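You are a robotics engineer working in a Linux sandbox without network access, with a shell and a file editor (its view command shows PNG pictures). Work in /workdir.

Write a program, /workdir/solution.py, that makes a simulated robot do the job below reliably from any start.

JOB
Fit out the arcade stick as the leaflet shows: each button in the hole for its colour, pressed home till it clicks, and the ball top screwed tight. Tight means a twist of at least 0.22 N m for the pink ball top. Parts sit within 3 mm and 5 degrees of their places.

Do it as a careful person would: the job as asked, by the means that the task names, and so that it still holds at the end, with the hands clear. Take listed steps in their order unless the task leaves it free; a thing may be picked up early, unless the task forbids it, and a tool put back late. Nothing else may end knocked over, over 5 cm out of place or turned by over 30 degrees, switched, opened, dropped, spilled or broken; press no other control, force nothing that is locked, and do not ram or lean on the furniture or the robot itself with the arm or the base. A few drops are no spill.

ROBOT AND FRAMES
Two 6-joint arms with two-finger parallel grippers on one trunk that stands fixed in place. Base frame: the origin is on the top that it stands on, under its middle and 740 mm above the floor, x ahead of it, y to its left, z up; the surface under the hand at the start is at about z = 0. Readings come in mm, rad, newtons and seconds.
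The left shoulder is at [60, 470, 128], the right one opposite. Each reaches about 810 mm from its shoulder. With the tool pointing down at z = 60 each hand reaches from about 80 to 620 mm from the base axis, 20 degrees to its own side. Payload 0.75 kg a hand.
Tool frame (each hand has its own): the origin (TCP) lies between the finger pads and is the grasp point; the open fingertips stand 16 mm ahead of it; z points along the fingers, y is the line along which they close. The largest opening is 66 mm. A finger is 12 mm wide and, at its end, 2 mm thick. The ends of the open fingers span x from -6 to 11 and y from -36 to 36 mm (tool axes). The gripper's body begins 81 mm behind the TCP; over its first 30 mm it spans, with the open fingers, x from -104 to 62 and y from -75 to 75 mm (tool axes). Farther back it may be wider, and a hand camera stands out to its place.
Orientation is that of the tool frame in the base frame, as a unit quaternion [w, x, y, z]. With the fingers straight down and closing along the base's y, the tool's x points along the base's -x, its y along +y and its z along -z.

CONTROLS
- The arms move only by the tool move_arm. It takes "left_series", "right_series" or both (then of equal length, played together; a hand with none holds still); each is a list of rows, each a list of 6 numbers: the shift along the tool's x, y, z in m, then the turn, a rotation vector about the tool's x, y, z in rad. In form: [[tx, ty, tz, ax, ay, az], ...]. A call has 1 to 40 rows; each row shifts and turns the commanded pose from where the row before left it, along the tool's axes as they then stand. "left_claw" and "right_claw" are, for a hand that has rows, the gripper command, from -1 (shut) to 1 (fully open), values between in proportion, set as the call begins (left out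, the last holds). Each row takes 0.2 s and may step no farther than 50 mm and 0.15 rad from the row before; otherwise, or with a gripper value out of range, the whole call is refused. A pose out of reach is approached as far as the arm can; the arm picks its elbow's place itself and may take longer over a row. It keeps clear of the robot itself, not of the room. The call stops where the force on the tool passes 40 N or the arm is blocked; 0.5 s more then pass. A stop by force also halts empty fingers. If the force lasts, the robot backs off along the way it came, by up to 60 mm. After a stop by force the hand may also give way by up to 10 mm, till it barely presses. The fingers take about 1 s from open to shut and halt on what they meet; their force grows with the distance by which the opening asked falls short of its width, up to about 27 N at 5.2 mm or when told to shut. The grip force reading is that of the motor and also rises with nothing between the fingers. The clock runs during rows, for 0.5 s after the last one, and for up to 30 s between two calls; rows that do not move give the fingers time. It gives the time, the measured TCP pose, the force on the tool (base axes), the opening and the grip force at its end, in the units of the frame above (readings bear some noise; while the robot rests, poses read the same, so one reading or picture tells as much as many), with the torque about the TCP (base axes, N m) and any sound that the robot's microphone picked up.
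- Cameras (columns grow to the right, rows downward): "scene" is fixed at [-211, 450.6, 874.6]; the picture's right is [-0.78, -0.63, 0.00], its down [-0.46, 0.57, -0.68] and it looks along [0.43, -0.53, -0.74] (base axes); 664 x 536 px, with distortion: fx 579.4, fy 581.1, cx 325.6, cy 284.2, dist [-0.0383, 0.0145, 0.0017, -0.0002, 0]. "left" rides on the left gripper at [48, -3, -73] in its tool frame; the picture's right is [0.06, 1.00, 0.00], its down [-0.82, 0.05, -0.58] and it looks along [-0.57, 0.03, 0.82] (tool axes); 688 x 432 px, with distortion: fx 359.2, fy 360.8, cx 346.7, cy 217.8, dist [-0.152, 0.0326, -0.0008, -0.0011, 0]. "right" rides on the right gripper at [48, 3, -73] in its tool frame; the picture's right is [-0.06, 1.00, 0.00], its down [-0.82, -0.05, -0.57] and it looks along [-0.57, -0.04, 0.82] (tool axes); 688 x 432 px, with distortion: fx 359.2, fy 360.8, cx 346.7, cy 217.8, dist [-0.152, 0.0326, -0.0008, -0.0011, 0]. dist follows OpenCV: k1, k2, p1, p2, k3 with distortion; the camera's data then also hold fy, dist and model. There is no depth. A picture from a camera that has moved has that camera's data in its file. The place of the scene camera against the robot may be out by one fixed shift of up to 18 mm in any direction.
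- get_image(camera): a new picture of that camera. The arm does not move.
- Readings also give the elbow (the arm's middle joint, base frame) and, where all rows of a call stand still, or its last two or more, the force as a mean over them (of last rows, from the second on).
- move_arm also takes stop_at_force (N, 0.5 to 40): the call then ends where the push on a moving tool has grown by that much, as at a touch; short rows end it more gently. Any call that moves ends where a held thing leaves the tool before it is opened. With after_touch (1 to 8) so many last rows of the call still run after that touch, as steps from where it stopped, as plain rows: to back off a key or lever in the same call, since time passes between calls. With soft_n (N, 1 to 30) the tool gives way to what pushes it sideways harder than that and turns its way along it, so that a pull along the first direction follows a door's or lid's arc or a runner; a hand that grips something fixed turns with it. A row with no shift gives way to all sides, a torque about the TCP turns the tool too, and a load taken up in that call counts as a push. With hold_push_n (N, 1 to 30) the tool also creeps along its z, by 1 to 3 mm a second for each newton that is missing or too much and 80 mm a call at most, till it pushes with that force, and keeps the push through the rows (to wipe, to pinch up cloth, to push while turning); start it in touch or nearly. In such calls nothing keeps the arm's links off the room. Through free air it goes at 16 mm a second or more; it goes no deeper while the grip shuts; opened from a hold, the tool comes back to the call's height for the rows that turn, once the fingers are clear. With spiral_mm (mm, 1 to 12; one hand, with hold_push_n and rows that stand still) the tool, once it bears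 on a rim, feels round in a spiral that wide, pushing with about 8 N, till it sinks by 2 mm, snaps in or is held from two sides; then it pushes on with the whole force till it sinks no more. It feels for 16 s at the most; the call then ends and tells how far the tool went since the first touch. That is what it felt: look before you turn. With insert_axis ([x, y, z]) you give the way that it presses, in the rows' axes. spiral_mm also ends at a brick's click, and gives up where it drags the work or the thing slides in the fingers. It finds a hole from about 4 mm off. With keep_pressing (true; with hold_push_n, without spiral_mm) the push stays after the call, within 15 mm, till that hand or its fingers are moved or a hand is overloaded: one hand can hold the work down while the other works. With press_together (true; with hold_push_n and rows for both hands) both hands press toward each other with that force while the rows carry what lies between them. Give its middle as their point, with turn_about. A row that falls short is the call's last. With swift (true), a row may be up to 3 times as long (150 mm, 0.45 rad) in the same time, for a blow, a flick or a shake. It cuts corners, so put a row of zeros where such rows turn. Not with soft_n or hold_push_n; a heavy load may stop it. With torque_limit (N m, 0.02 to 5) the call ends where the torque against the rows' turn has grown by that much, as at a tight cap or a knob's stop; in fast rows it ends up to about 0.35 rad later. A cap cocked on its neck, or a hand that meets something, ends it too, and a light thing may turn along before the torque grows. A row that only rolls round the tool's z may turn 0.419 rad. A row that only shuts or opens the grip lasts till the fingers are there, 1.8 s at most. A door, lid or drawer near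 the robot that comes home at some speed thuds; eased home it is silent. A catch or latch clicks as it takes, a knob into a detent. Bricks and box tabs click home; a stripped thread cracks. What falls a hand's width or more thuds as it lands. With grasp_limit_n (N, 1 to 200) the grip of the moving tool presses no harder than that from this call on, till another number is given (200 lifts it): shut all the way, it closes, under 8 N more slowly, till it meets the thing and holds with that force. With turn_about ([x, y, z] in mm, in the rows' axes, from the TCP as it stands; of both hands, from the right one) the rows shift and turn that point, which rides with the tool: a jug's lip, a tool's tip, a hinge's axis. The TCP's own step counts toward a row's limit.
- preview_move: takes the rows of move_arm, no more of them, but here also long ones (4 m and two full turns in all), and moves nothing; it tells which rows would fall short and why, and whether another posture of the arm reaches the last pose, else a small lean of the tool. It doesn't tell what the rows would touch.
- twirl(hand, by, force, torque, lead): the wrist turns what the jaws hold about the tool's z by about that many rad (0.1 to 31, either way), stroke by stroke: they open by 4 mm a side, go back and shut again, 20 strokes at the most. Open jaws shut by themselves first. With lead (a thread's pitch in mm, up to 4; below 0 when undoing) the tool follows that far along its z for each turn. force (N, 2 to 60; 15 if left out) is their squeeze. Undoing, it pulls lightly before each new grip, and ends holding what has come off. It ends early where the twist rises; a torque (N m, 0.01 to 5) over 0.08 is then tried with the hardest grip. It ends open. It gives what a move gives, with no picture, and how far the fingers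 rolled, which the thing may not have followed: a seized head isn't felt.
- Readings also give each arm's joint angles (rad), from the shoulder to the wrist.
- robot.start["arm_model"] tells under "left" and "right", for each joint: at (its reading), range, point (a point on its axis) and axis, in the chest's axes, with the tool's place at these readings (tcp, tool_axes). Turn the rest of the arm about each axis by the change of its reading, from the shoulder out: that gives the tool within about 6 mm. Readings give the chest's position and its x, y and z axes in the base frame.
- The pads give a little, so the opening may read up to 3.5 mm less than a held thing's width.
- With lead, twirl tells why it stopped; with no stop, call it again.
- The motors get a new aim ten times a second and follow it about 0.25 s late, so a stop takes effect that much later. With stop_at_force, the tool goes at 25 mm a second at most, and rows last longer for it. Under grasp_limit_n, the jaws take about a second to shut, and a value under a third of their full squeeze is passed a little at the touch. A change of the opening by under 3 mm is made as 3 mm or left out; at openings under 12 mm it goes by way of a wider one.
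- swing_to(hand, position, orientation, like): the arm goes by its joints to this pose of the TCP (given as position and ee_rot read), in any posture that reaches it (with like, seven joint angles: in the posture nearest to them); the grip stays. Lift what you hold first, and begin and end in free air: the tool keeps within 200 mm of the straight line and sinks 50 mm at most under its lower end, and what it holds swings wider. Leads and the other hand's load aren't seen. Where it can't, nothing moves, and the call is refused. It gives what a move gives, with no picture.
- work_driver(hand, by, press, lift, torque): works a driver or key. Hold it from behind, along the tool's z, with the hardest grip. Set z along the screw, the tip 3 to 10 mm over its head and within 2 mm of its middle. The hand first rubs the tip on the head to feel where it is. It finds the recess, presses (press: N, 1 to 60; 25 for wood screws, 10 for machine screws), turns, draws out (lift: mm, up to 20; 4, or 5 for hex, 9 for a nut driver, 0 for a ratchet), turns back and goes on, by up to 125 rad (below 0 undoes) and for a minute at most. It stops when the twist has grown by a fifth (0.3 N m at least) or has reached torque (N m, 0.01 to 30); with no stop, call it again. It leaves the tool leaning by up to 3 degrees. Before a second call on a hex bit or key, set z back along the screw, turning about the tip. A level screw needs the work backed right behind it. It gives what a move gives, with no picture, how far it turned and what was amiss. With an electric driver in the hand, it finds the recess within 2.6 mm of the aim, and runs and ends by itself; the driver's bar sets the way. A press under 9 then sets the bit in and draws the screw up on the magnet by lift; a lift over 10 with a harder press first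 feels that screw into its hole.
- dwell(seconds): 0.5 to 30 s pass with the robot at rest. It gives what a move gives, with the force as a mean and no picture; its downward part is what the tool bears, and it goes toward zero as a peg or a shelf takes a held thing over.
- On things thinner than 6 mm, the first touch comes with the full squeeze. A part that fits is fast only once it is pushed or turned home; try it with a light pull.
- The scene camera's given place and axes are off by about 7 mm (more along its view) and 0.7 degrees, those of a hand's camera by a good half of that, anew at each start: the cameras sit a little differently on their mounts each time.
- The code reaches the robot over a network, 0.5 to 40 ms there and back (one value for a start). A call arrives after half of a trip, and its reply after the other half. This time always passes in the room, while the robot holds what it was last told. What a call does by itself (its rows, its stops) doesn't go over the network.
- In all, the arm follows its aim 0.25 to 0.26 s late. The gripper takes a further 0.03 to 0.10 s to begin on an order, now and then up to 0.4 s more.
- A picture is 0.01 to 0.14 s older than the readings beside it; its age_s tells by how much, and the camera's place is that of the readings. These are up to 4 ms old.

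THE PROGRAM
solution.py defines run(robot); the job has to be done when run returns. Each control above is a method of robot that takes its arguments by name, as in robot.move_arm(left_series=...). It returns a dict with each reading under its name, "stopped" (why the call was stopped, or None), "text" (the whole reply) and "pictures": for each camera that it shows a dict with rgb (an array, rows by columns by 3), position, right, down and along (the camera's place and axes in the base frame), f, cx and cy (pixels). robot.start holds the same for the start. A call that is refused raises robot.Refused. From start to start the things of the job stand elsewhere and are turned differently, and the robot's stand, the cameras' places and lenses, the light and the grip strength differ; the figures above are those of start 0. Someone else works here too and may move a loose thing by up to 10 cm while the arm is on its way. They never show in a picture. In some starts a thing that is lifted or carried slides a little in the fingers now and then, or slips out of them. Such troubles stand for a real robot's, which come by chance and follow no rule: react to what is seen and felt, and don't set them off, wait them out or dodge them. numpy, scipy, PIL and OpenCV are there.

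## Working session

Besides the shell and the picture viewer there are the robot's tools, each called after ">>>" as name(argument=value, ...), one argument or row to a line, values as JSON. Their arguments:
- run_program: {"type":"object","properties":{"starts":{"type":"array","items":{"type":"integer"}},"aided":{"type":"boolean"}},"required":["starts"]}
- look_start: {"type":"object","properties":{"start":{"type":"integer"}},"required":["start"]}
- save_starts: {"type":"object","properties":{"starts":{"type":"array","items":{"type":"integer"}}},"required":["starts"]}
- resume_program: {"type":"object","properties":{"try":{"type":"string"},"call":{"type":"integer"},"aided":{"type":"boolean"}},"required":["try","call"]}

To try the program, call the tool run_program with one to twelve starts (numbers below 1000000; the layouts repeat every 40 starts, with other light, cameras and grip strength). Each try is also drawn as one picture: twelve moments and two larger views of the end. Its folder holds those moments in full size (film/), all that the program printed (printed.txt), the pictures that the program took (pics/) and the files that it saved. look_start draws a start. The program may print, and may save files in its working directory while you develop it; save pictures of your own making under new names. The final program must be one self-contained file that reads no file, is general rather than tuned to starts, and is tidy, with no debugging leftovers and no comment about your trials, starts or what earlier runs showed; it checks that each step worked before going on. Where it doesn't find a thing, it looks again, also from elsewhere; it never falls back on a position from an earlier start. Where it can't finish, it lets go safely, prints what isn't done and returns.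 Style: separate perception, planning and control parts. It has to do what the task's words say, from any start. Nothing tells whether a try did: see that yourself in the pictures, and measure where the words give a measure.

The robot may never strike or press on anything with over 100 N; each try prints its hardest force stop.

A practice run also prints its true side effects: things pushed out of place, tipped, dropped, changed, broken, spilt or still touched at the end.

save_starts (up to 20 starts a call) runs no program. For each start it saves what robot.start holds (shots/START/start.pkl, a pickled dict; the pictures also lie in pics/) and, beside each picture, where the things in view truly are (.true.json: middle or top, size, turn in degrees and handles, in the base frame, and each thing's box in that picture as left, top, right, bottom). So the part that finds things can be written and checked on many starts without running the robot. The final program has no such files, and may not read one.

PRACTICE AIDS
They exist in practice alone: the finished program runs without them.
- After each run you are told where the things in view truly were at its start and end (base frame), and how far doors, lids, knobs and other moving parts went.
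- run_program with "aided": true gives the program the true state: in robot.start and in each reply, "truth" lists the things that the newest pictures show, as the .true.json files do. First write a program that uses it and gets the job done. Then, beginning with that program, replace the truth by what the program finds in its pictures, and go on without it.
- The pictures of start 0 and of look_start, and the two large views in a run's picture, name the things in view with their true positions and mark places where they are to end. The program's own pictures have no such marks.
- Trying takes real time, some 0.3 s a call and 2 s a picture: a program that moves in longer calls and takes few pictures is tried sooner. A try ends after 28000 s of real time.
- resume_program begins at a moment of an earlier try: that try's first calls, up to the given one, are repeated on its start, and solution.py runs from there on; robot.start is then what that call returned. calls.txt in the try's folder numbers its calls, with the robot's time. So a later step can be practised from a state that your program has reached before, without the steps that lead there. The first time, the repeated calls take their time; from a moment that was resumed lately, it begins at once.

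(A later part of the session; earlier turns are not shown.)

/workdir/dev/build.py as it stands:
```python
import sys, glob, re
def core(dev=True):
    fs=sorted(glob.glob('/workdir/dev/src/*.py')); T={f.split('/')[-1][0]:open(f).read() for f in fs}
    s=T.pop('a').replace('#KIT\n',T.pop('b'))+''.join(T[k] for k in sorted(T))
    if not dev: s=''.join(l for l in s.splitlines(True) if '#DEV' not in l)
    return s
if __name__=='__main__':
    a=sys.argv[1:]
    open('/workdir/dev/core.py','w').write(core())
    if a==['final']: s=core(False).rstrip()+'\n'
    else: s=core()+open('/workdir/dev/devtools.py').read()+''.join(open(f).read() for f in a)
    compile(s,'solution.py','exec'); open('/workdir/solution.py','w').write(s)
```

```bash
cd /workdir; ls dev dev/src; wc -l dev/src/*; ls runs | tail -8; cat dev/lint.py
```

```text
dev:
__pycache__
a.png
an1.py
an2.py
an3.py
an4.py
b.png
ba1.pkl
ba1.py
build.py
cal1.py
col.py
col0.py
col2.py
core.py
core_only.py
devtools.py
dims.py
dims2.py
dims3.py
e1.py
e10.py
e11.py
e12.py
e13.py
e14.py
e15.py
e16.py
e2.py
e2b.py
e3.py
e4.py
e5.py
e6.py
e7.py
e8.py
e9.py
ed.py
fa.pkl
fa.py
fa.txt
fb.py
fc.py
fc_035_start2.pkl
fc_035_start9.pkl
fd.py
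fe.py
ff.py
fg.py
fh.py
fh_035_start2.pkl
fh_035_start9.pkl
fi.py
final_033.py
finger0.py
finger1.pkl
finger1.py
fj.py
fk.py
fl.py
fm.py
fn.py
fobs.pkl
geo0.pkl
geo0.py
kin0.py
lib0.py
lint.py
lp.py
ph.pkl
ph.py
ph2.py
ph3.py
reach.py
rs.sh
sheet.py
sheet0.png
sheet1.png
sheet2.png
sheet3.png
sheet4.png
sheet5.png
sheet6.png
sm.py
src
src_020
src_022
src_028
src_033
st.py
t1.py
t2.py
t_cal.py
t_find.py
track0.pkl
track0.py
vcase.py
vis0.py
viz.py
wb.py
wb2.py

dev/src:
a_base.py
b_kit.py
c_vision.py
d_parts.py
e_case.py
f_bench.py
g_plan.py
h_arm.py
i_job.py
   171 dev/src/a_base.py
   114 dev/src/b_kit.py
   205 dev/src/c_vision.py
   271 dev/src/d_parts.py
   183 dev/src/e_case.py
   246 dev/src/f_bench.py
   298 dev/src/g_plan.py
   280 dev/src/h_arm.py
   563 dev/src/i_job.py
  2331 total
034_start7
035_start12
035_start2
035_start5
035_start9
036_start10
036_start3
036_start6
import ast,re,collections,sys
sys.path.insert(0,'/workdir/dev')
from build import core
s=core(False).rstrip()+'\n'
L=s.split('\n')
print(len(L),'lines; long:',[(i+1,len(l)) for i,l in enumerate(L) if len(l)>120])
t=ast.parse(s)
defs=[]
for n in ast.walk(t):
    if isinstance(n,(ast.FunctionDef,ast.ClassDef)): defs.append(n.name)
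for n in t.body:
    if isinstance(n,ast.Assign):
        for a in n.targets:
            for m in ast.walk(a):
                if isinstance(m,ast.Name): defs.append(m.id)
words=collections.Counter(re.findall(r'[A-Za-z_]\w*',s))
print('unused',[d for d in defs if words[d]<2])
for f in ast.walk(t):
    if isinstance(f,ast.FunctionDef):
        st={n.id for n in ast.walk(f) if isinstance(n,ast.Name) and isinstance(n.ctx,ast.Store)}|{a.arg for a in f.args.args}
        ld={n.id for n in ast.walk(f) if isinstance(n,ast.Name) and isinstance(n.ctx,ast.Load)}
        u=st-ld-{'_','self'}
        if u: print(f.name,u)
for i,l in enumerate(L):
    if re.match(r'(def |class |@|# ====|# ----)',l) and not re.match(r'(@|# )',L[i-1]):
        k=0
        while L[i-1-k]=='' : k+=1
        if k!=2: print('blank',i+1,k,l[:40])
import builtins
known=set(dir(builtins))|set(defs)|{'np','cv2','re','dataclass','cached_property','map_coordinates','Rotation','itertools'}
for f in ast.walk(t):
    if isinstance(f,ast.Name) and isinstance(f.ctx,ast.Store): known.add(f.id)
    if isinstance(f,ast.arg): known.add(f.arg)
    if isinstance(f,ast.ExceptHandler) and f.name: known.add(f.name)
print('unknown',{n.id for n in ast.walk(t) if isinstance(n,ast.Name)}-known)
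```

```bash
cd /workdir; cat dev/src/i_job.py
```

```text
# =====================================================================================
# The job
# =====================================================================================

HOVER = 2.5  # a part is lined up this far above its seat
TIGHT = 0.22  # N m
WRIST_FRICTION = 0.05  # N m of a twist reading may be lost in the wrist


class Job:
    """The steps of the job, each with its checks."""

    def __init__(self, robot):
        chest = np.array(robot.start["chest position"])
        self.robot = robot
        self.bench = Bench({hand: Chain(robot.start["arm_model"][hand], np.round(chest)) for hand in HANDS})
        self.planner = Planner(self.bench)
        self.arms = {hand: Arm(robot, hand, self.bench.calibration) for hand in HANDS}
        self.blocked = []  # tool axes at which the part that is wanted could not be seen or gripped
        self.missed = []  # places at which it seemed to stand, but did not show from close by
        self.last_seen = TABLE_MIDDLE  # where the search for a missing part begins

    # ---- getting about

    def park(self, arm):
        place = np.array([280, 430 * np.sign(arm.chain.shoulder[1]), 230])
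        if norm(arm.tool[:3, 3] - place) > 30:
            self._go(arm, pose(pointing_down(0), place), None)

    def _go(self, arm, target, opening):
        here, held = arm.tool, self.bench.held[arm.hand]
        height = self.planner.cruising_height() + max(18.0, held.middle[2] + held.kind.shape.height / 2 if held else 0.0)
        ways = [self.planner.within_reach(arm.hand, shifted(T, (height - T[2, 3]) * UP))
                for T in (here, target) if T[2, 3] < height - 5]
        if norm((here[:3, 3] - target[:3, 3])[:2]) < 20 and here[2, 3] < target[2, 3] + 10:
            ways = []
        arm.move(*ways, target, opening=opening)

    def travel(self, arm, target, opening=None):
        """Go to a pose over the things in the way, once the other arm is clear."""
        for other in self.arms.values():
            if other is not arm and norm((other.tool[:3, 3] - target[:3, 3])[:2]) < 330:
                self.park(other)
        self._go(arm, target, opening)

    # ---- looking

    def get_bearings(self):
        """Find the case, learn each arm's errors from several views of it, and look over the parts."""
        calibration = self.bench.calibration
        for arm in self.arms.values():
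            calibration.meet_camera(arm.hand, Picture(self.robot.start["pictures"][arm.hand]), FULL_OPENING)
        for arm in sorted(self.arms.values(), key=lambda arm: abs(arm.tool[1, 3])):
            self.look_for_case(arm)
            for turn, height, lean in ((0.9, 170, -0.15), (-0.9, 150, 0.0)):
                view = self.look_from_above(arm, self.bench.case[:3, 3], turn, height, lean)
                calibration.see_fingers(arm.hand, view.picture, view.gap)
                if not self.bench.see_case(view):
                    self.look_for_case(arm)
                note("cal", calibration.last) #DEV
            for x in (330, 190):
                self.survey(arm, overview([x, 0.75 * arm.chain.shoulder[1]]))

    def look_from_above(self, arm, point, turn=0.0, height=220.0, lean=0.0):
        yaw = arm.chain.outward(point) + turn
        T = pose(pointing_down(yaw, lean), [*(point - 0.2 * height * bearing(yaw))[:2], height])
        opening = None if self.bench.held[arm.hand] else FULL_OPENING
        self.travel(arm, self.planner.within_reach(arm.hand, T, 0.93), opening)
        return arm.view()

    def look_for_case(self, arm):
        last = self.bench.case[:3, 3]
        for shift, turn in (((0, 0), 0.0), ((0, -120), 0.4), ((0, 120), -0.4), ((-100, 0), 0.0), ((100, 0), 0.8)):
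            if self.bench.find_case(self.look_from_above(arm, last + [*shift, 0], turn)):
                note("case", self.bench.calibration.x[:3], self.bench.calibration.score, self.bench.calibration.last) #DEV
                return
        raise Trouble("the case is not to be seen")

    def survey(self, arm, viewpoint):
        self.travel(arm, viewpoint, FULL_OPENING)
        view = arm.view()
        self.bench.see_parts(view)
        note("survey", arm.hand, viewpoint[:3, 3], self.bench.seen) #DEV
        return view

    def find(self, kind):
        """The loose parts of a kind. Unless one is known at a place where it was not missed, the table is searched."""
        viewpoints, views = self.planner.viewpoints(self.last_seen), []
        while not self.bench.parts_of(kind, self.missed) and viewpoints:
            hand, viewpoint = viewpoints.pop(0)
            views.append(self.survey(self.arms[hand], viewpoint))
        parts = (self.bench.parts_of(kind, self.missed) or self.bench.see_toppled(views, kind, self.missed)
                 or self.bench.parts_of(kind))
        if not parts:
            raise Missing("no %s is to be seen" % kind.name)
        return parts

    def look_about(self, arm, kind):
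        """Look round the hand for a part that has got lost there."""
        self.last_seen = arm.tool[:3, 3]
        views = [self.look_from_above(arm, self.last_seen, turn, 190) for turn in (0.7, -0.7)]
        for view in views:
            self.bench.see_parts(view)
        self.bench.see_toppled(views, kind, [])

    def look_at_case(self, arm, view=None):
        view = view or arm.view()
        if not self.bench.see_case(view):
            self.look_for_case(arm)
            raise CaseMoved("the case is not where it was")
        return view

    def look_at_work(self, arm, slide=2.0):
        """Measure the held part and the case in one picture. Returns the part's pose in the case's frame."""
        view = arm.view()
        if not self.bench.see_held(view, slide):
            self.bench.held[arm.hand].sure = False
            raise Trouble("the part does not show in the fingers")
        self.look_at_case(arm, view)
        return inverse(self.bench.case) @ arm.tool @ self.bench.held[arm.hand].pose

    # ---- picking up and setting down

    def hover_over(self, arm, part, lean):
        """Bring the open fingers over a part and measure it from there. Returns it and the tool's axes."""
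        shape, opening = part.kind.shape, opening_for(part.kind.shape)
        for _ in range(3):
            self.last_seen = part.foot
            axes = self.planner.picking_axes(arm.hand, part, lean, self.blocked)
            if axes is None:
                self.missed.append(part.foot)
                raise Trouble("there is no way to grip the %s" % part.kind.name)
            self.travel(arm, shifted(grasp_pose(shape, part.foot, axes), (shape.height / 2 + 16) * UP), opening)
            view = self.look_at_case(arm) if self.bench.on_panel(part.foot) else arm.view()
            self.bench.forget(part.foot)
            seen = [p for p in self.bench.see_parts(view, radius=130) if p.kind is part.kind]
            if not seen and part.examined and self.bench.see_again(view, part):
                seen = [part]
                self.bench.loose.append(part)
            if not seen:
                self.bench.see_toppled([view], part.kind, self.missed)
                self.blocked.append(axes)
                self.missed.append(part.foot)
                break
            part = min(seen, key=lambda p: norm(p.foot - self.last_seen))
            note("hover", part, "moved", part.foot - self.last_seen) #DEV
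            if shape is BALL and self.bench.shows_hole(view, part):
                part.sure = False
                raise Trouble("the ball top has rolled over")
            if norm((part.foot - self.last_seen)[:2]) < 8:
                return part, axes
        raise Trouble("the %s is not where it was" % part.kind.name)

    def pick(self, arm, part, grasp):
        """Bring the open fingers, which are over a part, to a grasp and grip it."""
        axes, width = grasp[:3, :3], part.width(grasp[:3, 1])
        touches = carry(grasp, FINGERTIP)[2] < part.bottom + 5 and abs(part.bottom - PEG_HEIGHT) > 6
        if touches:
            arm.approach(shifted(grasp, 7 * UP))
        arm.move(grasp, step=10, free=not touches)
        note("down", carry(inverse(grasp), arm.tool[:3, 3])) #DEV
        if not touches and 1.5 < norm(arm.tool[:3, 3] - grasp[:3, 3]) < 6:
            arm.approach(grasp)
            note("again", carry(inverse(grasp), arm.tool[:3, 3])) #DEV
        if arm.tool[2, 3] - grasp[2, 3] > (5 if touches else 3) or norm(arm.tool[:3, 3] - grasp[:3, 3]) > 6:
            self.blocked.append(axes)
            raise Trouble("the fingers did not get down beside the %s" % part.kind.name)
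        arm.grip(0)
        self.bench.forget(part.middle)
        note("gripped", arm.gap) #DEV
        if not (-5.5 if part.stands else -8) < arm.gap - width < 1:
            arm.grip(width + 16)
            raise Trouble("the fingers missed the %s" % part.kind.name)
        self.blocked, self.missed = [], []
        held = self.bench.held[arm.hand] = replace(part, pose=inverse(arm.tool) @ part.pose)
        held.pose[1, 3] -= held.middle[1]

    def draw_off(self, arm, shape, by):
        """Open the fingers a little wider than a part and draw them up off it."""
        arm.grip(max(arm.gap, 2 * shape.radius) + by)
        self.bench.held[arm.hand] = None
        arm.move(self.planner.within_reach(arm.hand, shifted(arm.tool, (shape.height / 2 + 10) * UP)), step=12)

    def carry_to(self, arm, seat):
        """Bring the held part high over a point of the case. Returns the tool's axes for working there."""
        held = self.bench.held[arm.hand]
        for attempts_left in (2, 1, 0):
            foot = carry(self.bench.case, seat)
            axes = self.planner.placing_axes(arm.hand, held, foot)
            if axes is None:
                raise Trouble("the place for the %s is out of reach" % held.kind.name)
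            height = max(self.planner.cruising_height(), foot[2] + 15)
            self.travel(arm, self.planner.within_reach(arm.hand, placing_pose(held, [*foot[:2], height], axes)))
            try:
                self.look_at_work(arm)
                note("carried", "in hand", held.foot, np.degrees(held.pose[:2, 2]), "q %.2f" % held.quality, "gap", arm.gap) #DEV
                return axes
            except CaseMoved:
                if not attempts_left:
                    raise

    def release(self, arm, target):
        """Lower the held part to a tool pose at which it meets the panel, and let go."""
        held, target = self.bench.held[arm.hand], above_ground(target, PANEL_HEIGHT)
        upright = angle_between(target[:3, :3] @ held.pose[:3, 2], UP) < 0.25
        arm.move(shifted(target, 7 * UP), step=12)
        arm.move(shifted(target, -1.5 * upright * UP), step=4, free=False)
        part = Part(held.kind, arm.tool @ held.pose, 1.0, held.sure)
        note("set down", part, part.bottom, arm.tool[:3, 3] - target[:3, 3]) #DEV
        if part.stands:
            part = part.turned(UP)
        elif part.kind is not BALL_TOP:
            part.sure = False
        part.pose[2, 3] += PANEL_HEIGHT - part.bottom
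        self.bench.loose.append(part)
        self.last_seen = part.middle
        self.draw_off(arm, held.kind.shape, 14)

    def set_down(self, arm, spot):
        """Stand the held part on a spot of the panel."""
        seat = carry(inverse(self.bench.case), spot)
        axes = self.carry_to(arm, seat)
        self.release(arm, placing_pose(self.bench.held[arm.hand], carry(self.bench.case, seat), axes))

    def lay_down(self, arm):
        """Put the held part anywhere on the panel, as nearly upright as the tool can lean."""
        held = self.bench.held[arm.hand]
        place = self.planner.resting_place(arm.hand, held)
        if place is None:
            raise Trouble("there is no place to put the %s down" % held.kind.name)
        (spot, axes), seat = place, carry(inverse(self.bench.case), place[0])
        self.travel(arm, shifted(resting_pose(held, spot, axes), (self.planner.cruising_height() - PANEL_HEIGHT) * UP))
        view = arm.view()
        self.bench.see_held(view)
        self.look_at_case(arm, view)
        note("to lay down", held.foot, held.pose[:3, 2], "q %.2f" % held.quality, "tool z", axes[:, 2], "q", arm.q, self.bench.calibration.last) #DEV
        self.release(arm, resting_pose(held, carry(self.bench.case, seat), axes))

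    # ---- standing fallen parts up

    def examine(self, arm, part):
        """Look at a part from three sides to learn how it lies."""
        height = self.planner.cruising_height() + 20
        views = [self.look_from_above(arm, part.middle, turn, height) for turn in (-2.0, 0.0, 2.0)]
        if self.bench.on_panel(part.middle):
            self.look_at_case(arm, views[-1])
        seen = (self.bench.see_how_ball_lies if part.kind is BALL_TOP else self.bench.see_how_it_lies)(views, part)
        self.bench.forget(part.middle)
        note("examined", seen) #DEV
        truth(self, part.kind.name.split()[-2]) #DEV
        if seen is None:
            self.missed.append(part.middle)
            raise Trouble("the %s is not where it was" % part.kind.name)
        self.bench.loose.append(seen)
        self.missed = [place for place in self.missed if norm((place - seen.middle)[:2]) > 15]
        return seen

    def stand_up(self, part):
        """Grip a fallen part with the tool leaning one way, and put it down with the tool leaning the other way."""
        arm = self.arms[self.planner.nearest_hand(part.middle)]
        if not part.sure:
            part = self.examine(arm, part)
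        if part.stands:
            return
        axes = self.planner.righting_axes(arm.hand, part, self.blocked)
        if axes is None:
            raise Trouble("there is no way to grip the %s" % part.kind.name)
        self.last_seen, over = part.middle, backed_off(fallen_grasp(part, self.bench.ground(part), axes))
        self.travel(arm, over, part.width(axes[:, 1]) + 16)
        if not self.bench.see_again(self.look_at_case(arm) if self.bench.on_panel(part.middle) else arm.view(), part):
            part.sure = False
            raise Trouble("the %s is not where it was" % part.kind.name)
        if part.kind is SHAFT_SLEEVE and part.pose[:3, 2] @ axes[:, 2] > 0:
            part = part.turned(-part.pose[:3, 2])
        note("over fallen", part, "moved", part.middle - self.last_seen, "tool z", axes[:, 2], "q", arm.q, arm.tool[:3, 3] - over[:3, 3]) #DEV
        self.pick(arm, part, fallen_grasp(part, self.bench.ground(part), axes))
        self.lay_down(arm)

    # ---- fitting

    def line_up(self, arm, seat, axes, tolerance=0.9):
        """Bring the held part upright to just over a point of the case."""
        held = self.bench.held[arm.hand]
        for attempt in range(6):
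            target = placing_pose(held, carry(self.bench.case, seat + HOVER * UP), axes)
            if self.height_over(arm, seat) > HOVER + 7:
                arm.move(shifted(target, 8 * UP), step=12)
                arm.approach(shifted(target, 3 * UP))
            arm.approach(target)
            if norm((arm.tool[:3, 3] - target[:3, 3])[:2]) > tolerance + 0.1 * attempt:
                note("  missed by", arm.tool[:3, 3] - target[:3, 3]) #DEV
                arm.approach(target)
            T = self.look_at_work(arm, 0.7)
            error, tilt = T[:3, 3] - seat - HOVER * UP, angle_between(T[:3, 2], UP)
            note("line up", error, "tilt %.1f" % np.degrees(tilt), "in hand", held.foot, np.degrees(held.pose[:2, 2]), "q %.2f" % held.quality, self.bench.calibration.last) #DEV
            if norm(error[:2]) < tolerance + 0.1 * (attempt + 1) and abs(error[2]) < HOVER and tilt < 0.035:
                return
        if norm(error[:2]) > tolerance + 1.5 or tilt > 0.07:
            raise Trouble("the %s does not line up" % held.kind.name)

    def height_over(self, arm, seat):
        """How far the foot of the held part is above a point of the case."""
        return carry(arm.tool, self.bench.held[arm.hand].foot)[2] - PANEL_HEIGHT - seat[2]

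    def lower(self, arm, seat, depth):
        """Lower the held part to a depth under a point of the case, with its gripped end right over that point."""
        held = self.bench.held[arm.hand]
        aside = carry(self.bench.case, seat) - carry(arm.tool @ held.pose, held.kind.shape.grip[0] * UP)
        arm.move(shifted(arm.tool, [*aside[:2], -self.height_over(arm, seat) - depth]), step=4, free=False)

    def sink(self, arm, seat, depth):
        """Twist the held part down to a depth under a point of the case. Returns where it got, from that point."""
        held = self.bench.held[arm.hand]
        arm.twist_down(carry(arm.tool, held.foot), *sinking(held.kind, max(0.0, self.height_over(arm, seat)), depth))
        T = self.look_at_work(arm, 0.2)
        note("sunk", T[:3, 3] - seat, "tilt %.1f" % np.degrees(angle_between(T[:3, 2], UP)), "in hand", held.foot, np.degrees(held.pose[:2, 2]), "q %.2f" % held.quality, self.bench.calibration.last, arm.force) #DEV
        return T[:3, 3] - seat

    def enter(self, arm, start, seat, axes):
        """Line the held part up over a point and sink it past its seat. If it catches, aim against the miss."""
        aside = np.zeros(3)
        for _ in range(4):
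            self.line_up(arm, start + aside, axes)
            miss = self.sink(arm, seat, 5.0)
            if -3 < miss[2] < -1.2 and norm(miss[:2]) < 1.2:
                miss = self.sink(arm, seat, 4.0)
            if miss[2] < -3:
                return
            self.lower(arm, start, -5)
            aside[:2] = np.clip(0.5 * (aside - miss)[:2], -1.2, 1.2)
        self.bench.held[arm.hand].sure = False
        raise Trouble("the %s does not go in" % self.bench.held[arm.hand].kind.name)

    def put_button(self, arm, hole):
        kind, seat = self.bench.held[arm.hand].kind, HOLE_PLACES[hole]
        self.enter(arm, seat, seat, self.carry_to(arm, seat))
        self.lower(arm, seat, 9.0)
        self.bench.put(kind, hole)
        self.draw_off(arm, kind.shape, 8)

    def put_on_shaft(self, arm):
        kind, top = self.bench.held[arm.hand].kind, entry_of(None)
        axes = self.carry_to(arm, top)
        if kind is SHAFT_SLEEVE:
            self.enter(arm, top, SHAFT + BARE_SHAFT.rim * UP, axes)
            self.lower(arm, SHAFT, 0.0)
        elif kind is DUST_WASHER:
            self.line_up(arm, top, axes, 2.0)
            self.enter(arm, SHAFT + SLEEVE.height * UP, SHAFT + SLEEVE.height * UP, axes)
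            self.lower(arm, SHAFT, -5.0)
        else:
            self.enter(arm, top, top, axes)
        self.bench.put(kind, None)
        self.draw_off(arm, kind.shape, 12)

    # ---- fastening

    def hand_over(self, shape, seat, shunned):
        """An arm whose open hand stands over a point of the case. If there is none, one is brought there."""
        foot = carry(self.bench.case, seat)
        for arm in self.arms.values():
            if not shunned and arm.gap > 2 * shape.radius and norm((carry(arm.tool, FINGERTIP) - foot)[:2]) < 25:
                return arm
        hand = self.planner.nearest_hand(foot)
        lean = min(self.planner.lean_needed(hand, shape, foot), LEANS[-1])
        axes = self.planner.tool_axes(hand, shape, foot, lean, opening_for(shape), None, shunned)
        if axes is None:
            raise Trouble("the place is out of reach")
        over = shifted(grasp_pose(shape, foot, axes), 45 * UP)
        self.travel(self.arms[hand], self.planner.within_reach(hand, over), opening_for(shape))
        return self.arms[hand]

    def height_in_seat(self, arm, kind, hole):
        """How far above its seat a part is that a hand stands over. None if it does not show there."""
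        seat = seat_of(kind, hole)
        T = self.bench.see_fitted(self.look_at_case(arm), kind, seat)
        note("fitted", kind.name, self.bench.last, None if T is None else (T[:3, 3] - seat, round(np.degrees(angle_between(T[:3, 2], UP)), 1))) #DEV
        return None if T is None else T[2, 3] - seat[2]

    def inspect(self, kind, hole):
        """Look at a part that was put in its place. Returns the arm over it and its height above its seat."""
        shunned = []
        for _ in range(3):
            arm = self.hand_over(kind.shape, seat_of(kind, hole), shunned)
            height = self.height_in_seat(arm, kind, hole)
            if height is not None:
                return arm, height
            shunned.append(arm.tool[:3, :3])
        truth(self, kind.name.split()[-2]) #DEV
        self.bench.take_back(kind, hole)
        self.look_about(arm, kind)
        raise Trouble("the %s is not in its place" % kind.name)

    def press(self, kind, hole):
        """Press a button that sits in its hole with the shut fingertips till it clicks."""
        arm, height = self.inspect(kind, hole)
        top = carry(self.bench.case, seat_of(kind, hole) + kind.shape.height * UP)
        axes = arm.tool[:3, :3]
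        home, clicks = pose(axes, top - axes @ FINGERTIP), arm.clicks
        arm.grip(0)
        arm.move(shifted(home, (height + 4) * UP), step=5, free=False)
        note("over button", arm.tool[:3, 3] - home[:3, 3]) #DEV
        for beyond in (12, 12, 17, 22) if height > 4 else (12, 17, 22):
            arm.shove(shifted(home, np.clip(arm.tool[2, 3] - home[2, 3] - 6, 0, 20) * UP), beyond)
            note("press", beyond, arm.tool[:3, 3] - home[:3, 3], arm.force, arm.clicks - clicks) #DEV
            if arm.clicks > clicks or arm.force[2] > 30:
                break
        arm.move(shifted(home, (height + 16) * UP), step=10)
        if arm.clicks == clicks:
            arm.grip(opening_for(kind.shape))
            if self.inspect(kind, hole)[1] > 1:
                raise Trouble("the %s does not click" % kind.name)

    def centre_on_ball(self, arm, height):
        """Bring the open fingers round the ball top, whose foot is at a height over its seat."""
        foot = carry(self.bench.case, seat_of(BALL_TOP, None) + height * UP)
        target = self.planner.turning_pose(arm.hand, foot, arm.tool[:3, :3])
        if arm.tool[2, 3] - target[2, 3] > 10:
            arm.move(shifted(target, 5 * UP), step=8, free=False)
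        for _ in range(3):
            if norm(arm.tool[:3, 3] - target[:3, 3]) < 2:
                break
            arm.approach(target)
        arm.relax(target)
        note("centred", arm.tool[:3, 3] - target[:3, 3], "lean %.1f" % np.degrees(angle_between(target[:3, 2], -UP))) #DEV

    def tighten(self, arm):
        """Turn the gripped ball top on in small steps. Returns the greatest twist that it has surely taken."""
        start, twists = arm.tool[:3, 3], [0.0]
        for _ in range(14):
            arm.roll_to(arm.roll + 0.04)
            twists.append(arm.twist - WRIST_FRICTION)
            if min(twists[-2:]) > 1.3 * TIGHT or norm(arm.tool[:3, 3] - start) > 3:
                break
        note("tighten", np.array(twists) + WRIST_FRICTION, arm.tool[:3, 3] - start, arm.gap, arm.reply[arm.hand + "_grasp_force"]) #DEV
        return np.minimum(twists[1:], twists[:-1]).max()

    def screw_tight(self):
        """Run the ball top down its thread stroke by stroke, and tighten it."""
        arm, height = self.inspect(BALL_TOP, None)
        first, last = self.planner.roll_range(shifted(arm.tool, (PANEL_HEIGHT + 47 - arm.tool[2, 3]) * UP), arm.roll)
        resists, twist = False, 0.0
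        for _ in range(20):
            arm.roll_to(first)
            height = self.height_in_seat(arm, BALL_TOP, None) or height
            self.centre_on_ball(arm, height)
            arm.grip(0)
            if arm.gap < 2 * BALL.radius - 4:
                self.draw_off(arm, BALL, 24)
                raise Trouble("the fingers missed the ball top")
            if resists:
                twist = self.tighten(arm)
                resists = twist > 0.1
            else:
                resists = arm.roll_to(last, 0.41 if height > 2 else 0.15, torque_limit=0.12)
                note("stroke to %.2f" % arm.roll, arm.gap, arm.twist) #DEV
            if twist > TIGHT:
                break
            arm.grip(2 * BALL.radius + 12)
            self.centre_on_ball(arm, height)
        self.draw_off(arm, BALL, 16)
        if twist <= TIGHT:
            raise Trouble("the ball top does not come tight")
        if height > 2.5:
            raise Trouble("the ball top binds before it is down")

    def fasten(self, kind, hole):
        if hole is not None:
            self.press(kind, hole)
        elif kind is BALL_TOP:
            self.screw_tight()
        elif self.inspect(kind, None)[1] > 3:
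            raise Trouble("the %s has not gone down" % kind.name)

    # ---- the job

    def advance(self, kind, hole):
        """Stand a part of a kind up, or take one to its place, or else to where the other hand can."""
        parts = [part for part in self.bench.parts_of(kind) if not part.stands] or self.find(kind)
        fallen = [part for part in parts if not part.stands]
        if fallen:
            return self.stand_up(fallen[0])
        route = self.planner.route(parts, hole)
        if route is None:
            raise Trouble("the %s is out of reach" % kind.name)
        note("ROUTE", kind.name, hole, route.hand, np.degrees(route.lean), route.spot) #DEV
        arm = self.arms[route.hand]
        try:
            part, axes = self.hover_over(arm, route.part, route.lean)
            self.pick(arm, part, grasp_pose(kind.shape, part.foot, axes))
        except Stopped:
            self.bench.forget(self.last_seen)
            self.look_for_case(arm)
            raise
        if route.spot is not None:
            self.set_down(arm, route.spot)
        elif hole is not None:
            self.put_button(arm, hole)
        else:
            self.put_on_shaft(arm)

    def empty_hands(self, hole):
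        """After trouble: note what has slipped out, and set down what is still held."""
        for arm in self.arms.values():
            held = self.bench.held[arm.hand]
            if held and arm.gap < held.kind.shape.radius:
                self.bench.held[arm.hand] = None
                note("SLIPPED at", arm.tool[:3, 3]) #DEV
                truth(self, held.kind.name.split()[-2]) #DEV
                if norm((carry(arm.tool, held.foot) - carry(self.bench.case, entry_of(hole)))[:2]) < 20:
                    self.bench.put(held.kind, hole)
                else:
                    self.look_about(arm, held.kind)
            elif held:
                self.lay_down(arm)

    def fit(self, kind, hole):
        """One step of the leaflet."""
        self.empty_hands(hole)
        for _ in range(8):
            if self.bench.holds(kind, hole):
                return self.fasten(kind, hole)
            self.advance(kind, hole)
        raise Trouble("the %s does not get to its place" % kind.name)

    def withdraw(self):
        """Set down what is still held and take the hands clear."""
        self.empty_hands(None)
        for arm in sorted(self.arms.values(), key=lambda arm: abs(arm.tool[1, 3])):
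            arm.grip(max(arm.gap, 20.0))
            self.park(arm)

    def persist(self, tries, step, *arguments):
        """Do a step, and again after trouble. Returns None, or the trouble that stayed in its way."""
        trouble = None
        for _ in range(tries):
            try:
                step(*arguments)
                return None
            except Missing as missing:
                return missing
            except (Trouble, ValueError, self.robot.Refused) as new_trouble:
                trouble = new_trouble
                print("Trouble:", trouble)
                if isinstance(trouble, ValueError): traceback.print_exc(file=sys.stdout) #DEV
        return trouble


def run(robot):
    job = Job(robot)
    job = start_job(robot) #DEV
    steps = list(LEAFLET)
    trouble = job.persist(3, job.get_bearings)
    while steps and not trouble:
        trouble = job.persist(12, job.fit, *steps[0])
        if not trouble:
            steps.pop(0)
    if trouble:
        print("Not done, as %s: %s." % (trouble, ", ".join(kind.name for kind, _ in steps)))
    if job.persist(3, job.withdraw):
        print("Not done: the hands could not be taken clear.")
    elif not trouble:
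        print("Done: all buttons have clicked home and the ball top is tight.")
```

```bash
cd /workdir; cat dev/src/a_base.py dev/src/b_kit.py; cat dev/e16.py; cat dev/e10.py; cat dev/rs.sh
```

```text
"""Fit out the arcade stick: eleven buttons, shaft sleeve, dust washer and ball top.

Lengths are in mm and angles in rad. A pose is a 4 x 4 matrix.
The file has six parts: the kit, geometry, perception, planning, control, and the job that strings them together.
"""
import re
from dataclasses import dataclass, replace
from functools import cached_property

import cv2
import numpy as np
from scipy.ndimage import map_coordinates
from scipy.spatial.transform import Rotation

HANDS = ("left", "right")
UP = np.array([0.0, 0.0, 1.0])
FULL_OPENING = 66.0
TABLE_MIDDLE = np.array([280.0, 0.0, 0.0])  # of the space in front of the robot, where searches begin


#KIT


# =====================================================================================
# Geometry
# =====================================================================================


def rot(vector):
    return cv2.Rodrigues(np.asarray(vector, float))[0]


def rotvec(matrix):
    return Rotation.from_matrix(matrix[:3, :3]).as_rotvec()


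def pose(rotation=None, place=(0, 0, 0)):
    T = np.eye(4)
    if rotation is not None:
        T[:3, :3] = rotation
    T[:3, 3] = place
    return T


def inverse(T):
    return pose(T[:3, :3].T, -T[:3, :3].T @ T[:3, 3])


def carry(T, points):
    return np.asarray(points, float) @ T[:3, :3].T + T[:3, 3]


def small_pose(x):
    """The pose for a shift x[:3] and a turn x[3:]."""
    return pose(rot(x[3:]), x[:3])


def six(T):
    """The inverse of small_pose."""
    return np.r_[T[:3, 3], rotvec(T)]


def shifted(T, by):
    return pose(T[:3, :3], T[:3, 3] + by)


def norm(v):
    return float(np.linalg.norm(v))


def unit(v):
    v = np.asarray(v, float)
    return v / np.maximum(np.linalg.norm(v, axis=-1, keepdims=True), 1e-12)


def turn_onto(a, b):
    """The smallest rotation that takes direction a to direction b."""
    axis = np.cross(a, b)
    if norm(axis) < 1e-9:
        axis = np.cross(a, [0.6, 0.8, 0.0])
    return rot(unit(axis) * angle_between(a, b))


def angle_between(a, b):
    return float(np.arctan2(norm(np.cross(a, b)), np.dot(a, b)))


def wrap(angle):
    return (angle + np.pi) % (2 * np.pi) - np.pi


def circle(count):
    a = np.linspace(0, 2 * np.pi, count, endpoint=False)
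    return np.c_[np.cos(a), np.sin(a), np.zeros(count)]


def bearing(yaw):
    return np.array([np.cos(yaw), np.sin(yaw), 0.0])


def pointing_down(yaw, lean=0.0):
    """Tool axes: fingers down, the camera facing yaw, the fingertips leaning that way."""
    return rot([0, 0, yaw]) @ rot([0, -lean, 0]) @ np.diag([-1.0, 1.0, -1.0])


class Chain:
    """Kinematics of one arm, in the six joints that move."""

    def __init__(self, model, chest):
        self.used = [j for j, axis in enumerate(model["axis"]) if any(axis)]
        self.home = np.array(model["at"])[self.used]
        self.limits = np.array(model["range"])[self.used]
        self.axes = unit(np.array(model["axis"])[self.used])
        self.points = np.array(model["point"])[self.used] + chest
        axes = Rotation.from_matrix(np.array(model["tool_axes"]).T).as_matrix()
        self.tool = pose(axes, np.array(model["tcp"]) + chest)
        self.shoulder = self.points[1]
        self.sense = np.sign(self.axes[0, 2])  # the two arms are mirror images
        self.span = norm(self.points[2] - self.points[1]) + norm(self.points[4] - self.points[2])
        self.hand_length = norm(self.tool[:3, 3] - self.points[4])

    def frames(self, q):
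        T, frames = np.eye(4), []
        for axis, point, change in zip(self.axes, self.points, q - self.home):
            R = rot(axis * change)
            T = T @ pose(R, point - R @ point)
            frames.append(T)
        return frames

    def forward(self, q):
        return self.frames(q)[-1] @ self.tool

    def jacobian(self, q):
        frames = self.frames(q)
        tcp = (frames[-1] @ self.tool)[:3, 3]
        axes = np.array([T[:3, :3] @ a for T, a in zip(frames, self.axes)])
        points = np.array([carry(T, p) for T, p in zip(frames, self.points)])
        return np.vstack([np.cross(axes, tcp - points).T, axes.T])

    def solve(self, target, seed):
        """Joint angles near seed that give the target pose, or come nearest to it."""
        q = np.array(seed, float)
        scale = np.array([1, 1, 1, 200, 200, 200.0])
        for _ in range(60):
            T = self.forward(q)
            error = scale * np.r_[target[:3, 3] - T[:3, 3], rotvec(target[:3, :3] @ T[:3, :3].T)]
            if norm(error) < 0.003:
                break
            J = self.jacobian(q) * scale[:, None]
            step = np.linalg.solve(J.T @ J + np.eye(6) * (1 + norm(error)), J.T @ error)
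            q += step * min(1.0, 0.3 / np.abs(step).max())
        return q

    def wrist(self, T):
        return T[:3, 3] - self.hand_length * T[:3, 2]

    def stretch(self, T):
        """The share of its full length that the arm needs for tool pose T."""
        return norm(self.wrist(T) - self.shoulder) / self.span

    def posture(self, T):
        """Joint angles with the elbow up that come near to a tool pose that points downward."""
        yaw = self.outward(self.wrist(T))
        roll = wrap(yaw - np.arctan2(T[1, 1], T[0, 1]) + np.pi / 2)
        return np.array([yaw * self.sense, 0.0, 1.7, 0.0, 1.45, roll * self.sense])

    def outward(self, point):
        """The yaw from the shoulder to a point."""
        return float(np.arctan2(point[1] - self.shoulder[1], point[0] - self.shoulder[0]))


# =====================================================================================
# The kit
# =====================================================================================

# The case's frame lies in the middle of its panel: x from the lever to the buttons, y to the back.
PANEL_HEIGHT = 54.0
PANEL_HALF = np.array([129.0, 95.0])
CASE_HALF = np.array([140.0, 96.0])
HOLES = np.array([[25, 66, 11.85], [62, 66, 11.85], [99, 66, 11.85],
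                  [-12, -4, 14.85], [25, 9, 14.85], [62, 9, 14.85], [99, 2, 14.85],
                  [-12, -44, 14.85], [25, -31, 14.85], [62, -31, 14.85], [99, -38, 14.85]])
HOLE_PLACES = HOLES * [1, 1, 0]
SHAFT = np.array([-85.0, -8.0, 0.0])
RING_RADIUS = 37.3
STRIPES = (-68.5, -75.4, -81.8)
TRAY_HEIGHT = 4.0
PEG_HEIGHT = 16.0  # the washer waits on a peg
BUTTON_DEPTH = 20.0  # of a seated button's foot under the panel


@dataclass(eq=False)
class Shape:
    """A turned part. Its frame lies in the middle of its foot, with z along its axis."""
    profile: np.ndarray  # radius and height, from the foot's middle round to the top's middle
    rim: float  # the height of the widest circle that shows from above
    grip: tuple = ()  # the height at which it is gripped, and x and z of that point in the tool frame
    marks: tuple = ()  # radius and height of circles on top that are dark within
    dome: float = np.inf  # above this height its outline does not show clearly
    creases: tuple = ()  # the corners of the profile that also show inside its outline
    spacing: float = 2.5  # of the points along its sides

    @property
    def radius(self):
        return self.profile[:, 0].max()

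    @property
    def height(self):
        return self.profile[-1, 1]


def button_shape(body, flange, plunger):
    profile = [(0, 0), (body - 1, 0), (body, 1.8), (body, 22), (flange, 22), (flange, 22.1), (flange - 1.5, 23.5),
               (plunger, 23.5), (plunger, 25.8), (0.75 * plunger, 27.2), (0, 28)]
    return Shape(np.array(profile), 22.0, (21.5, 3.0, 10.0), ((plunger + 0.7, 23.5),), 23.7)


def toppled_button_shape(body, flange, plunger):
    profile = [(0, 0), (body - 2, 0), (body, 2), (body, 20), (flange, 20), (flange, 21.8), (flange - 1.5, 23.4),
               (plunger, 23.4), (plunger, 26.3), (0.6 * plunger, 27.5), (0, 28)]
    return Shape(np.array(profile), 22.0, (14.0, 3.0, 10.0), ((plunger + 0.7, 23.4),), creases=(1, 2, 4, 8), spacing=1.2)


def ball_shape(radius, middle):
    latitude = np.linspace(-np.arcsin(middle / radius), np.pi / 2, 14)
    outline = np.c_[radius * np.cos(latitude), middle + radius * np.sin(latitude)]
    return Shape(np.vstack([(0, 0), outline]), middle, (middle, 0.0, 7.0))


LARGE_BUTTON = button_shape(14.8, 16.7, 12.35)
SMALL_BUTTON = button_shape(11.75, 13.65, 9.25)
SLEEVE = Shape(np.array([(0, 0), (6.4, 0), (6.4, 25), (0, 25)]), 25.0, (18.0, 3.0, 9.0), ((4.6, 25.0),))
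WASHER = Shape(np.array([(0, 0), (17, 0), (19, 2), (0, 2.0)]), 2.0, (1.0, 3.3, 13.0), ((7.0, 2.0),))
BALL = ball_shape(17.55, 15.5)
BARE_SHAFT = Shape(np.array([(0, 0), (4.5, 0), (4.5, 24), (3, 25), (3, 35), (0, 35.0)]), 24.0)

# The shapes with what shows of them from the side and from below.
TOPPLED = {LARGE_BUTTON: toppled_button_shape(14.8, 16.7, 12.35), SMALL_BUTTON: toppled_button_shape(11.75, 13.65, 9.25),
           SLEEVE: Shape(SLEEVE.profile, 25.0, (12.5, 3.0, 13.0), ((4.6, 0), (4.6, 25)), creases=(1, 2), spacing=0.6)}


@dataclass(eq=False)
class Kind:
    name: str
    shape: Shape
    hue: tuple  # the ranges of its colour: hue in degrees, saturation and brightness from 0 to 1
    saturation: tuple = (0.2, 1.0)
    brightness: tuple = (0.15, 1.0)
    share: float = 0.48  # at least this share of its picture has that colour
    outline: float = 0.72  # at least this share of its outline shows
    glares: bool = False  # it has a flat top that a lamp can turn white


RED = Kind("red button", LARGE_BUTTON, (-14, 16))
YELLOW = Kind("yellow button", LARGE_BUTTON, (36, 75), (0.15, 1.0))
GREEN = Kind("green button", LARGE_BUTTON, (105, 160), (0.25, 1.0))
BLUE = Kind("blue button", LARGE_BUTTON, (205, 235), (0.3, 1.0))
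WHITE = Kind("small white button", SMALL_BUTTON, (0, 360), (0.0, 0.22), (0.4, 1.0), share=0.65, outline=0.62)
ORANGE = Kind("small orange button", SMALL_BUTTON, (5, 42), (0.25, 1.0))
SHAFT_SLEEVE = Kind("shaft sleeve", SLEEVE, (0, 360), (0.0, 1.0), (0.0, 0.25), share=0.25)
LYING_SLEEVE = Kind("shaft sleeve", SLEEVE, (0, 360), (0.0, 0.3), (0.0, 0.5), share=0.5)
DUST_WASHER = Kind("dust washer", WASHER, (-100, -10), (0.05, 1.0), share=0.4, outline=0.8, glares=True)
BALL_TOP = Kind("ball top", BALL, (-60, -12), (0.15, 1.0), share=0.35)
KINDS = (RED, YELLOW, GREEN, BLUE, WHITE, ORANGE, SHAFT_SLEEVE, DUST_WASHER, BALL_TOP)

# The leaflet's steps in their order: each part with its hole, or None for the shaft.
LEAFLET = ((WHITE, 0), (ORANGE, 1), (WHITE, 2), (RED, 3), (YELLOW, 4), (GREEN, 5), (BLUE, 6), (YELLOW, 7), (BLUE, 8),
           (RED, 9), (GREEN, 10), (SHAFT_SLEEVE, None), (DUST_WASHER, None), (BALL_TOP, None))


def beside_holes(points):
    """How far points in the case's frame lie from the rim of the nearest hole."""
    return (np.linalg.norm(points[..., None, :2] - HOLES[:, :2], axis=-1) - HOLES[:, 2]).min(axis=-1)


def entry_of(hole):
    """Where a part's foot enters its hole or goes onto the shaft, in the case's frame."""
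    return SHAFT + BARE_SHAFT.height * UP if hole is None else HOLE_PLACES[hole]


def seat_of(kind, hole):
    """Where a part's foot ends, in the case's frame."""
    if hole is None:
        return SHAFT + SLEEVE.height * (kind is BALL_TOP) * UP
    return HOLE_PLACES[hole] - BUTTON_DEPTH * UP
def run(robot):
    """topple some parts one at a time and have each stood up"""
    J=start_job(robot); rng=np.random.default_rng(int(robot.start['right_position'][0]*10))
    try:
        J.get_bearings()
        order=[[BALL_TOP,RED,SHAFT_SLEEVE,WHITE],[SHAFT_SLEEVE,GREEN,ORANGE,BALL_TOP]][rng.integers(2)]
        for i,kind in enumerate(order):
            try:
                p=J.bench.parts_of(kind)[0]; hand=J.planner.nearest_hand(p.foot); arm=J.arms[hand]
                p,axes=J.hover_over(arm,p,0.0); J.pick(arm,p,grasp_pose(kind.shape,p.foot,axes))
                goal=J.bench.case[:3,3]+np.r_[rng.normal(0,40,2),0]; s=rng.uniform(0.0,1.2)
                at=p.foot+s*(goal-p.foot); at[2]=J.planner.cruising_height()+25
                J.travel(arm,J.planner.within_reach(hand,pose(pointing_down(arm.chain.outward(at)+rng.uniform(-.5,.5),0.75),at),0.93))
                arm.grip(60); J.bench.held[hand]=None
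                note('=== DROPPED',kind.name); truth(J,kind.name.split()[-2])
                J.look_about(arm,kind)
            except (Trouble,ValueError,IndexError) as e: note('trouble',e); continue
            def step():
                J.empty_hands(None)
                for _ in range(6):
                    parts=[p for p in J.bench.parts_of(kind) if not p.stands] or J.find(kind)
                    f=[p for p in parts if not p.stands]
                    if f: J.stand_up(f[0]); truth(J,kind.name.split()[-2]); continue
                    p=min(parts,key=lambda p:norm(p.foot-J.last_seen)); a=J.arms[J.planner.nearest_hand(p.foot)]
                    p,_=J.hover_over(a,p,0.0)
                    if kind is BALL_TOP and not once: once.append(1); p.sure=False; continue
                    return
                raise Trouble('no end')
            once=[]
            note('=== RESULT',kind.name,J.persist(5,step)); truth(J,kind.name.split()[-2]); J.missed=[]; J.blocked=[]
    except Exception: traceback.print_exc(file=sys.stdout)
    finally: save_log(); print(' '*2100+'.')
_run=run
def run(robot):
    try:
        _run(robot); truth(JOB[0])
    except Exception: traceback.print_exc(file=sys.stdout)
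    finally: save_log(); print(' '*2100+'.')
#!/bin/bash
# righting summary
grep -vE "^\s*$|survey|\] cal |\] case |truth (white button tray|teal)|\] down|\] again|holes \[|\] ways|\] hover .*button|over fallen|to lay down" $1/printed.txt | sed -E 's/np.float[0-9]+//g; s/ in case \[[^]]*\] \[[^]]*\]//; s/ +/ /g; s/arcade //; s/ yaw .*//' | cut -c1-${2:-130} | uniq
```

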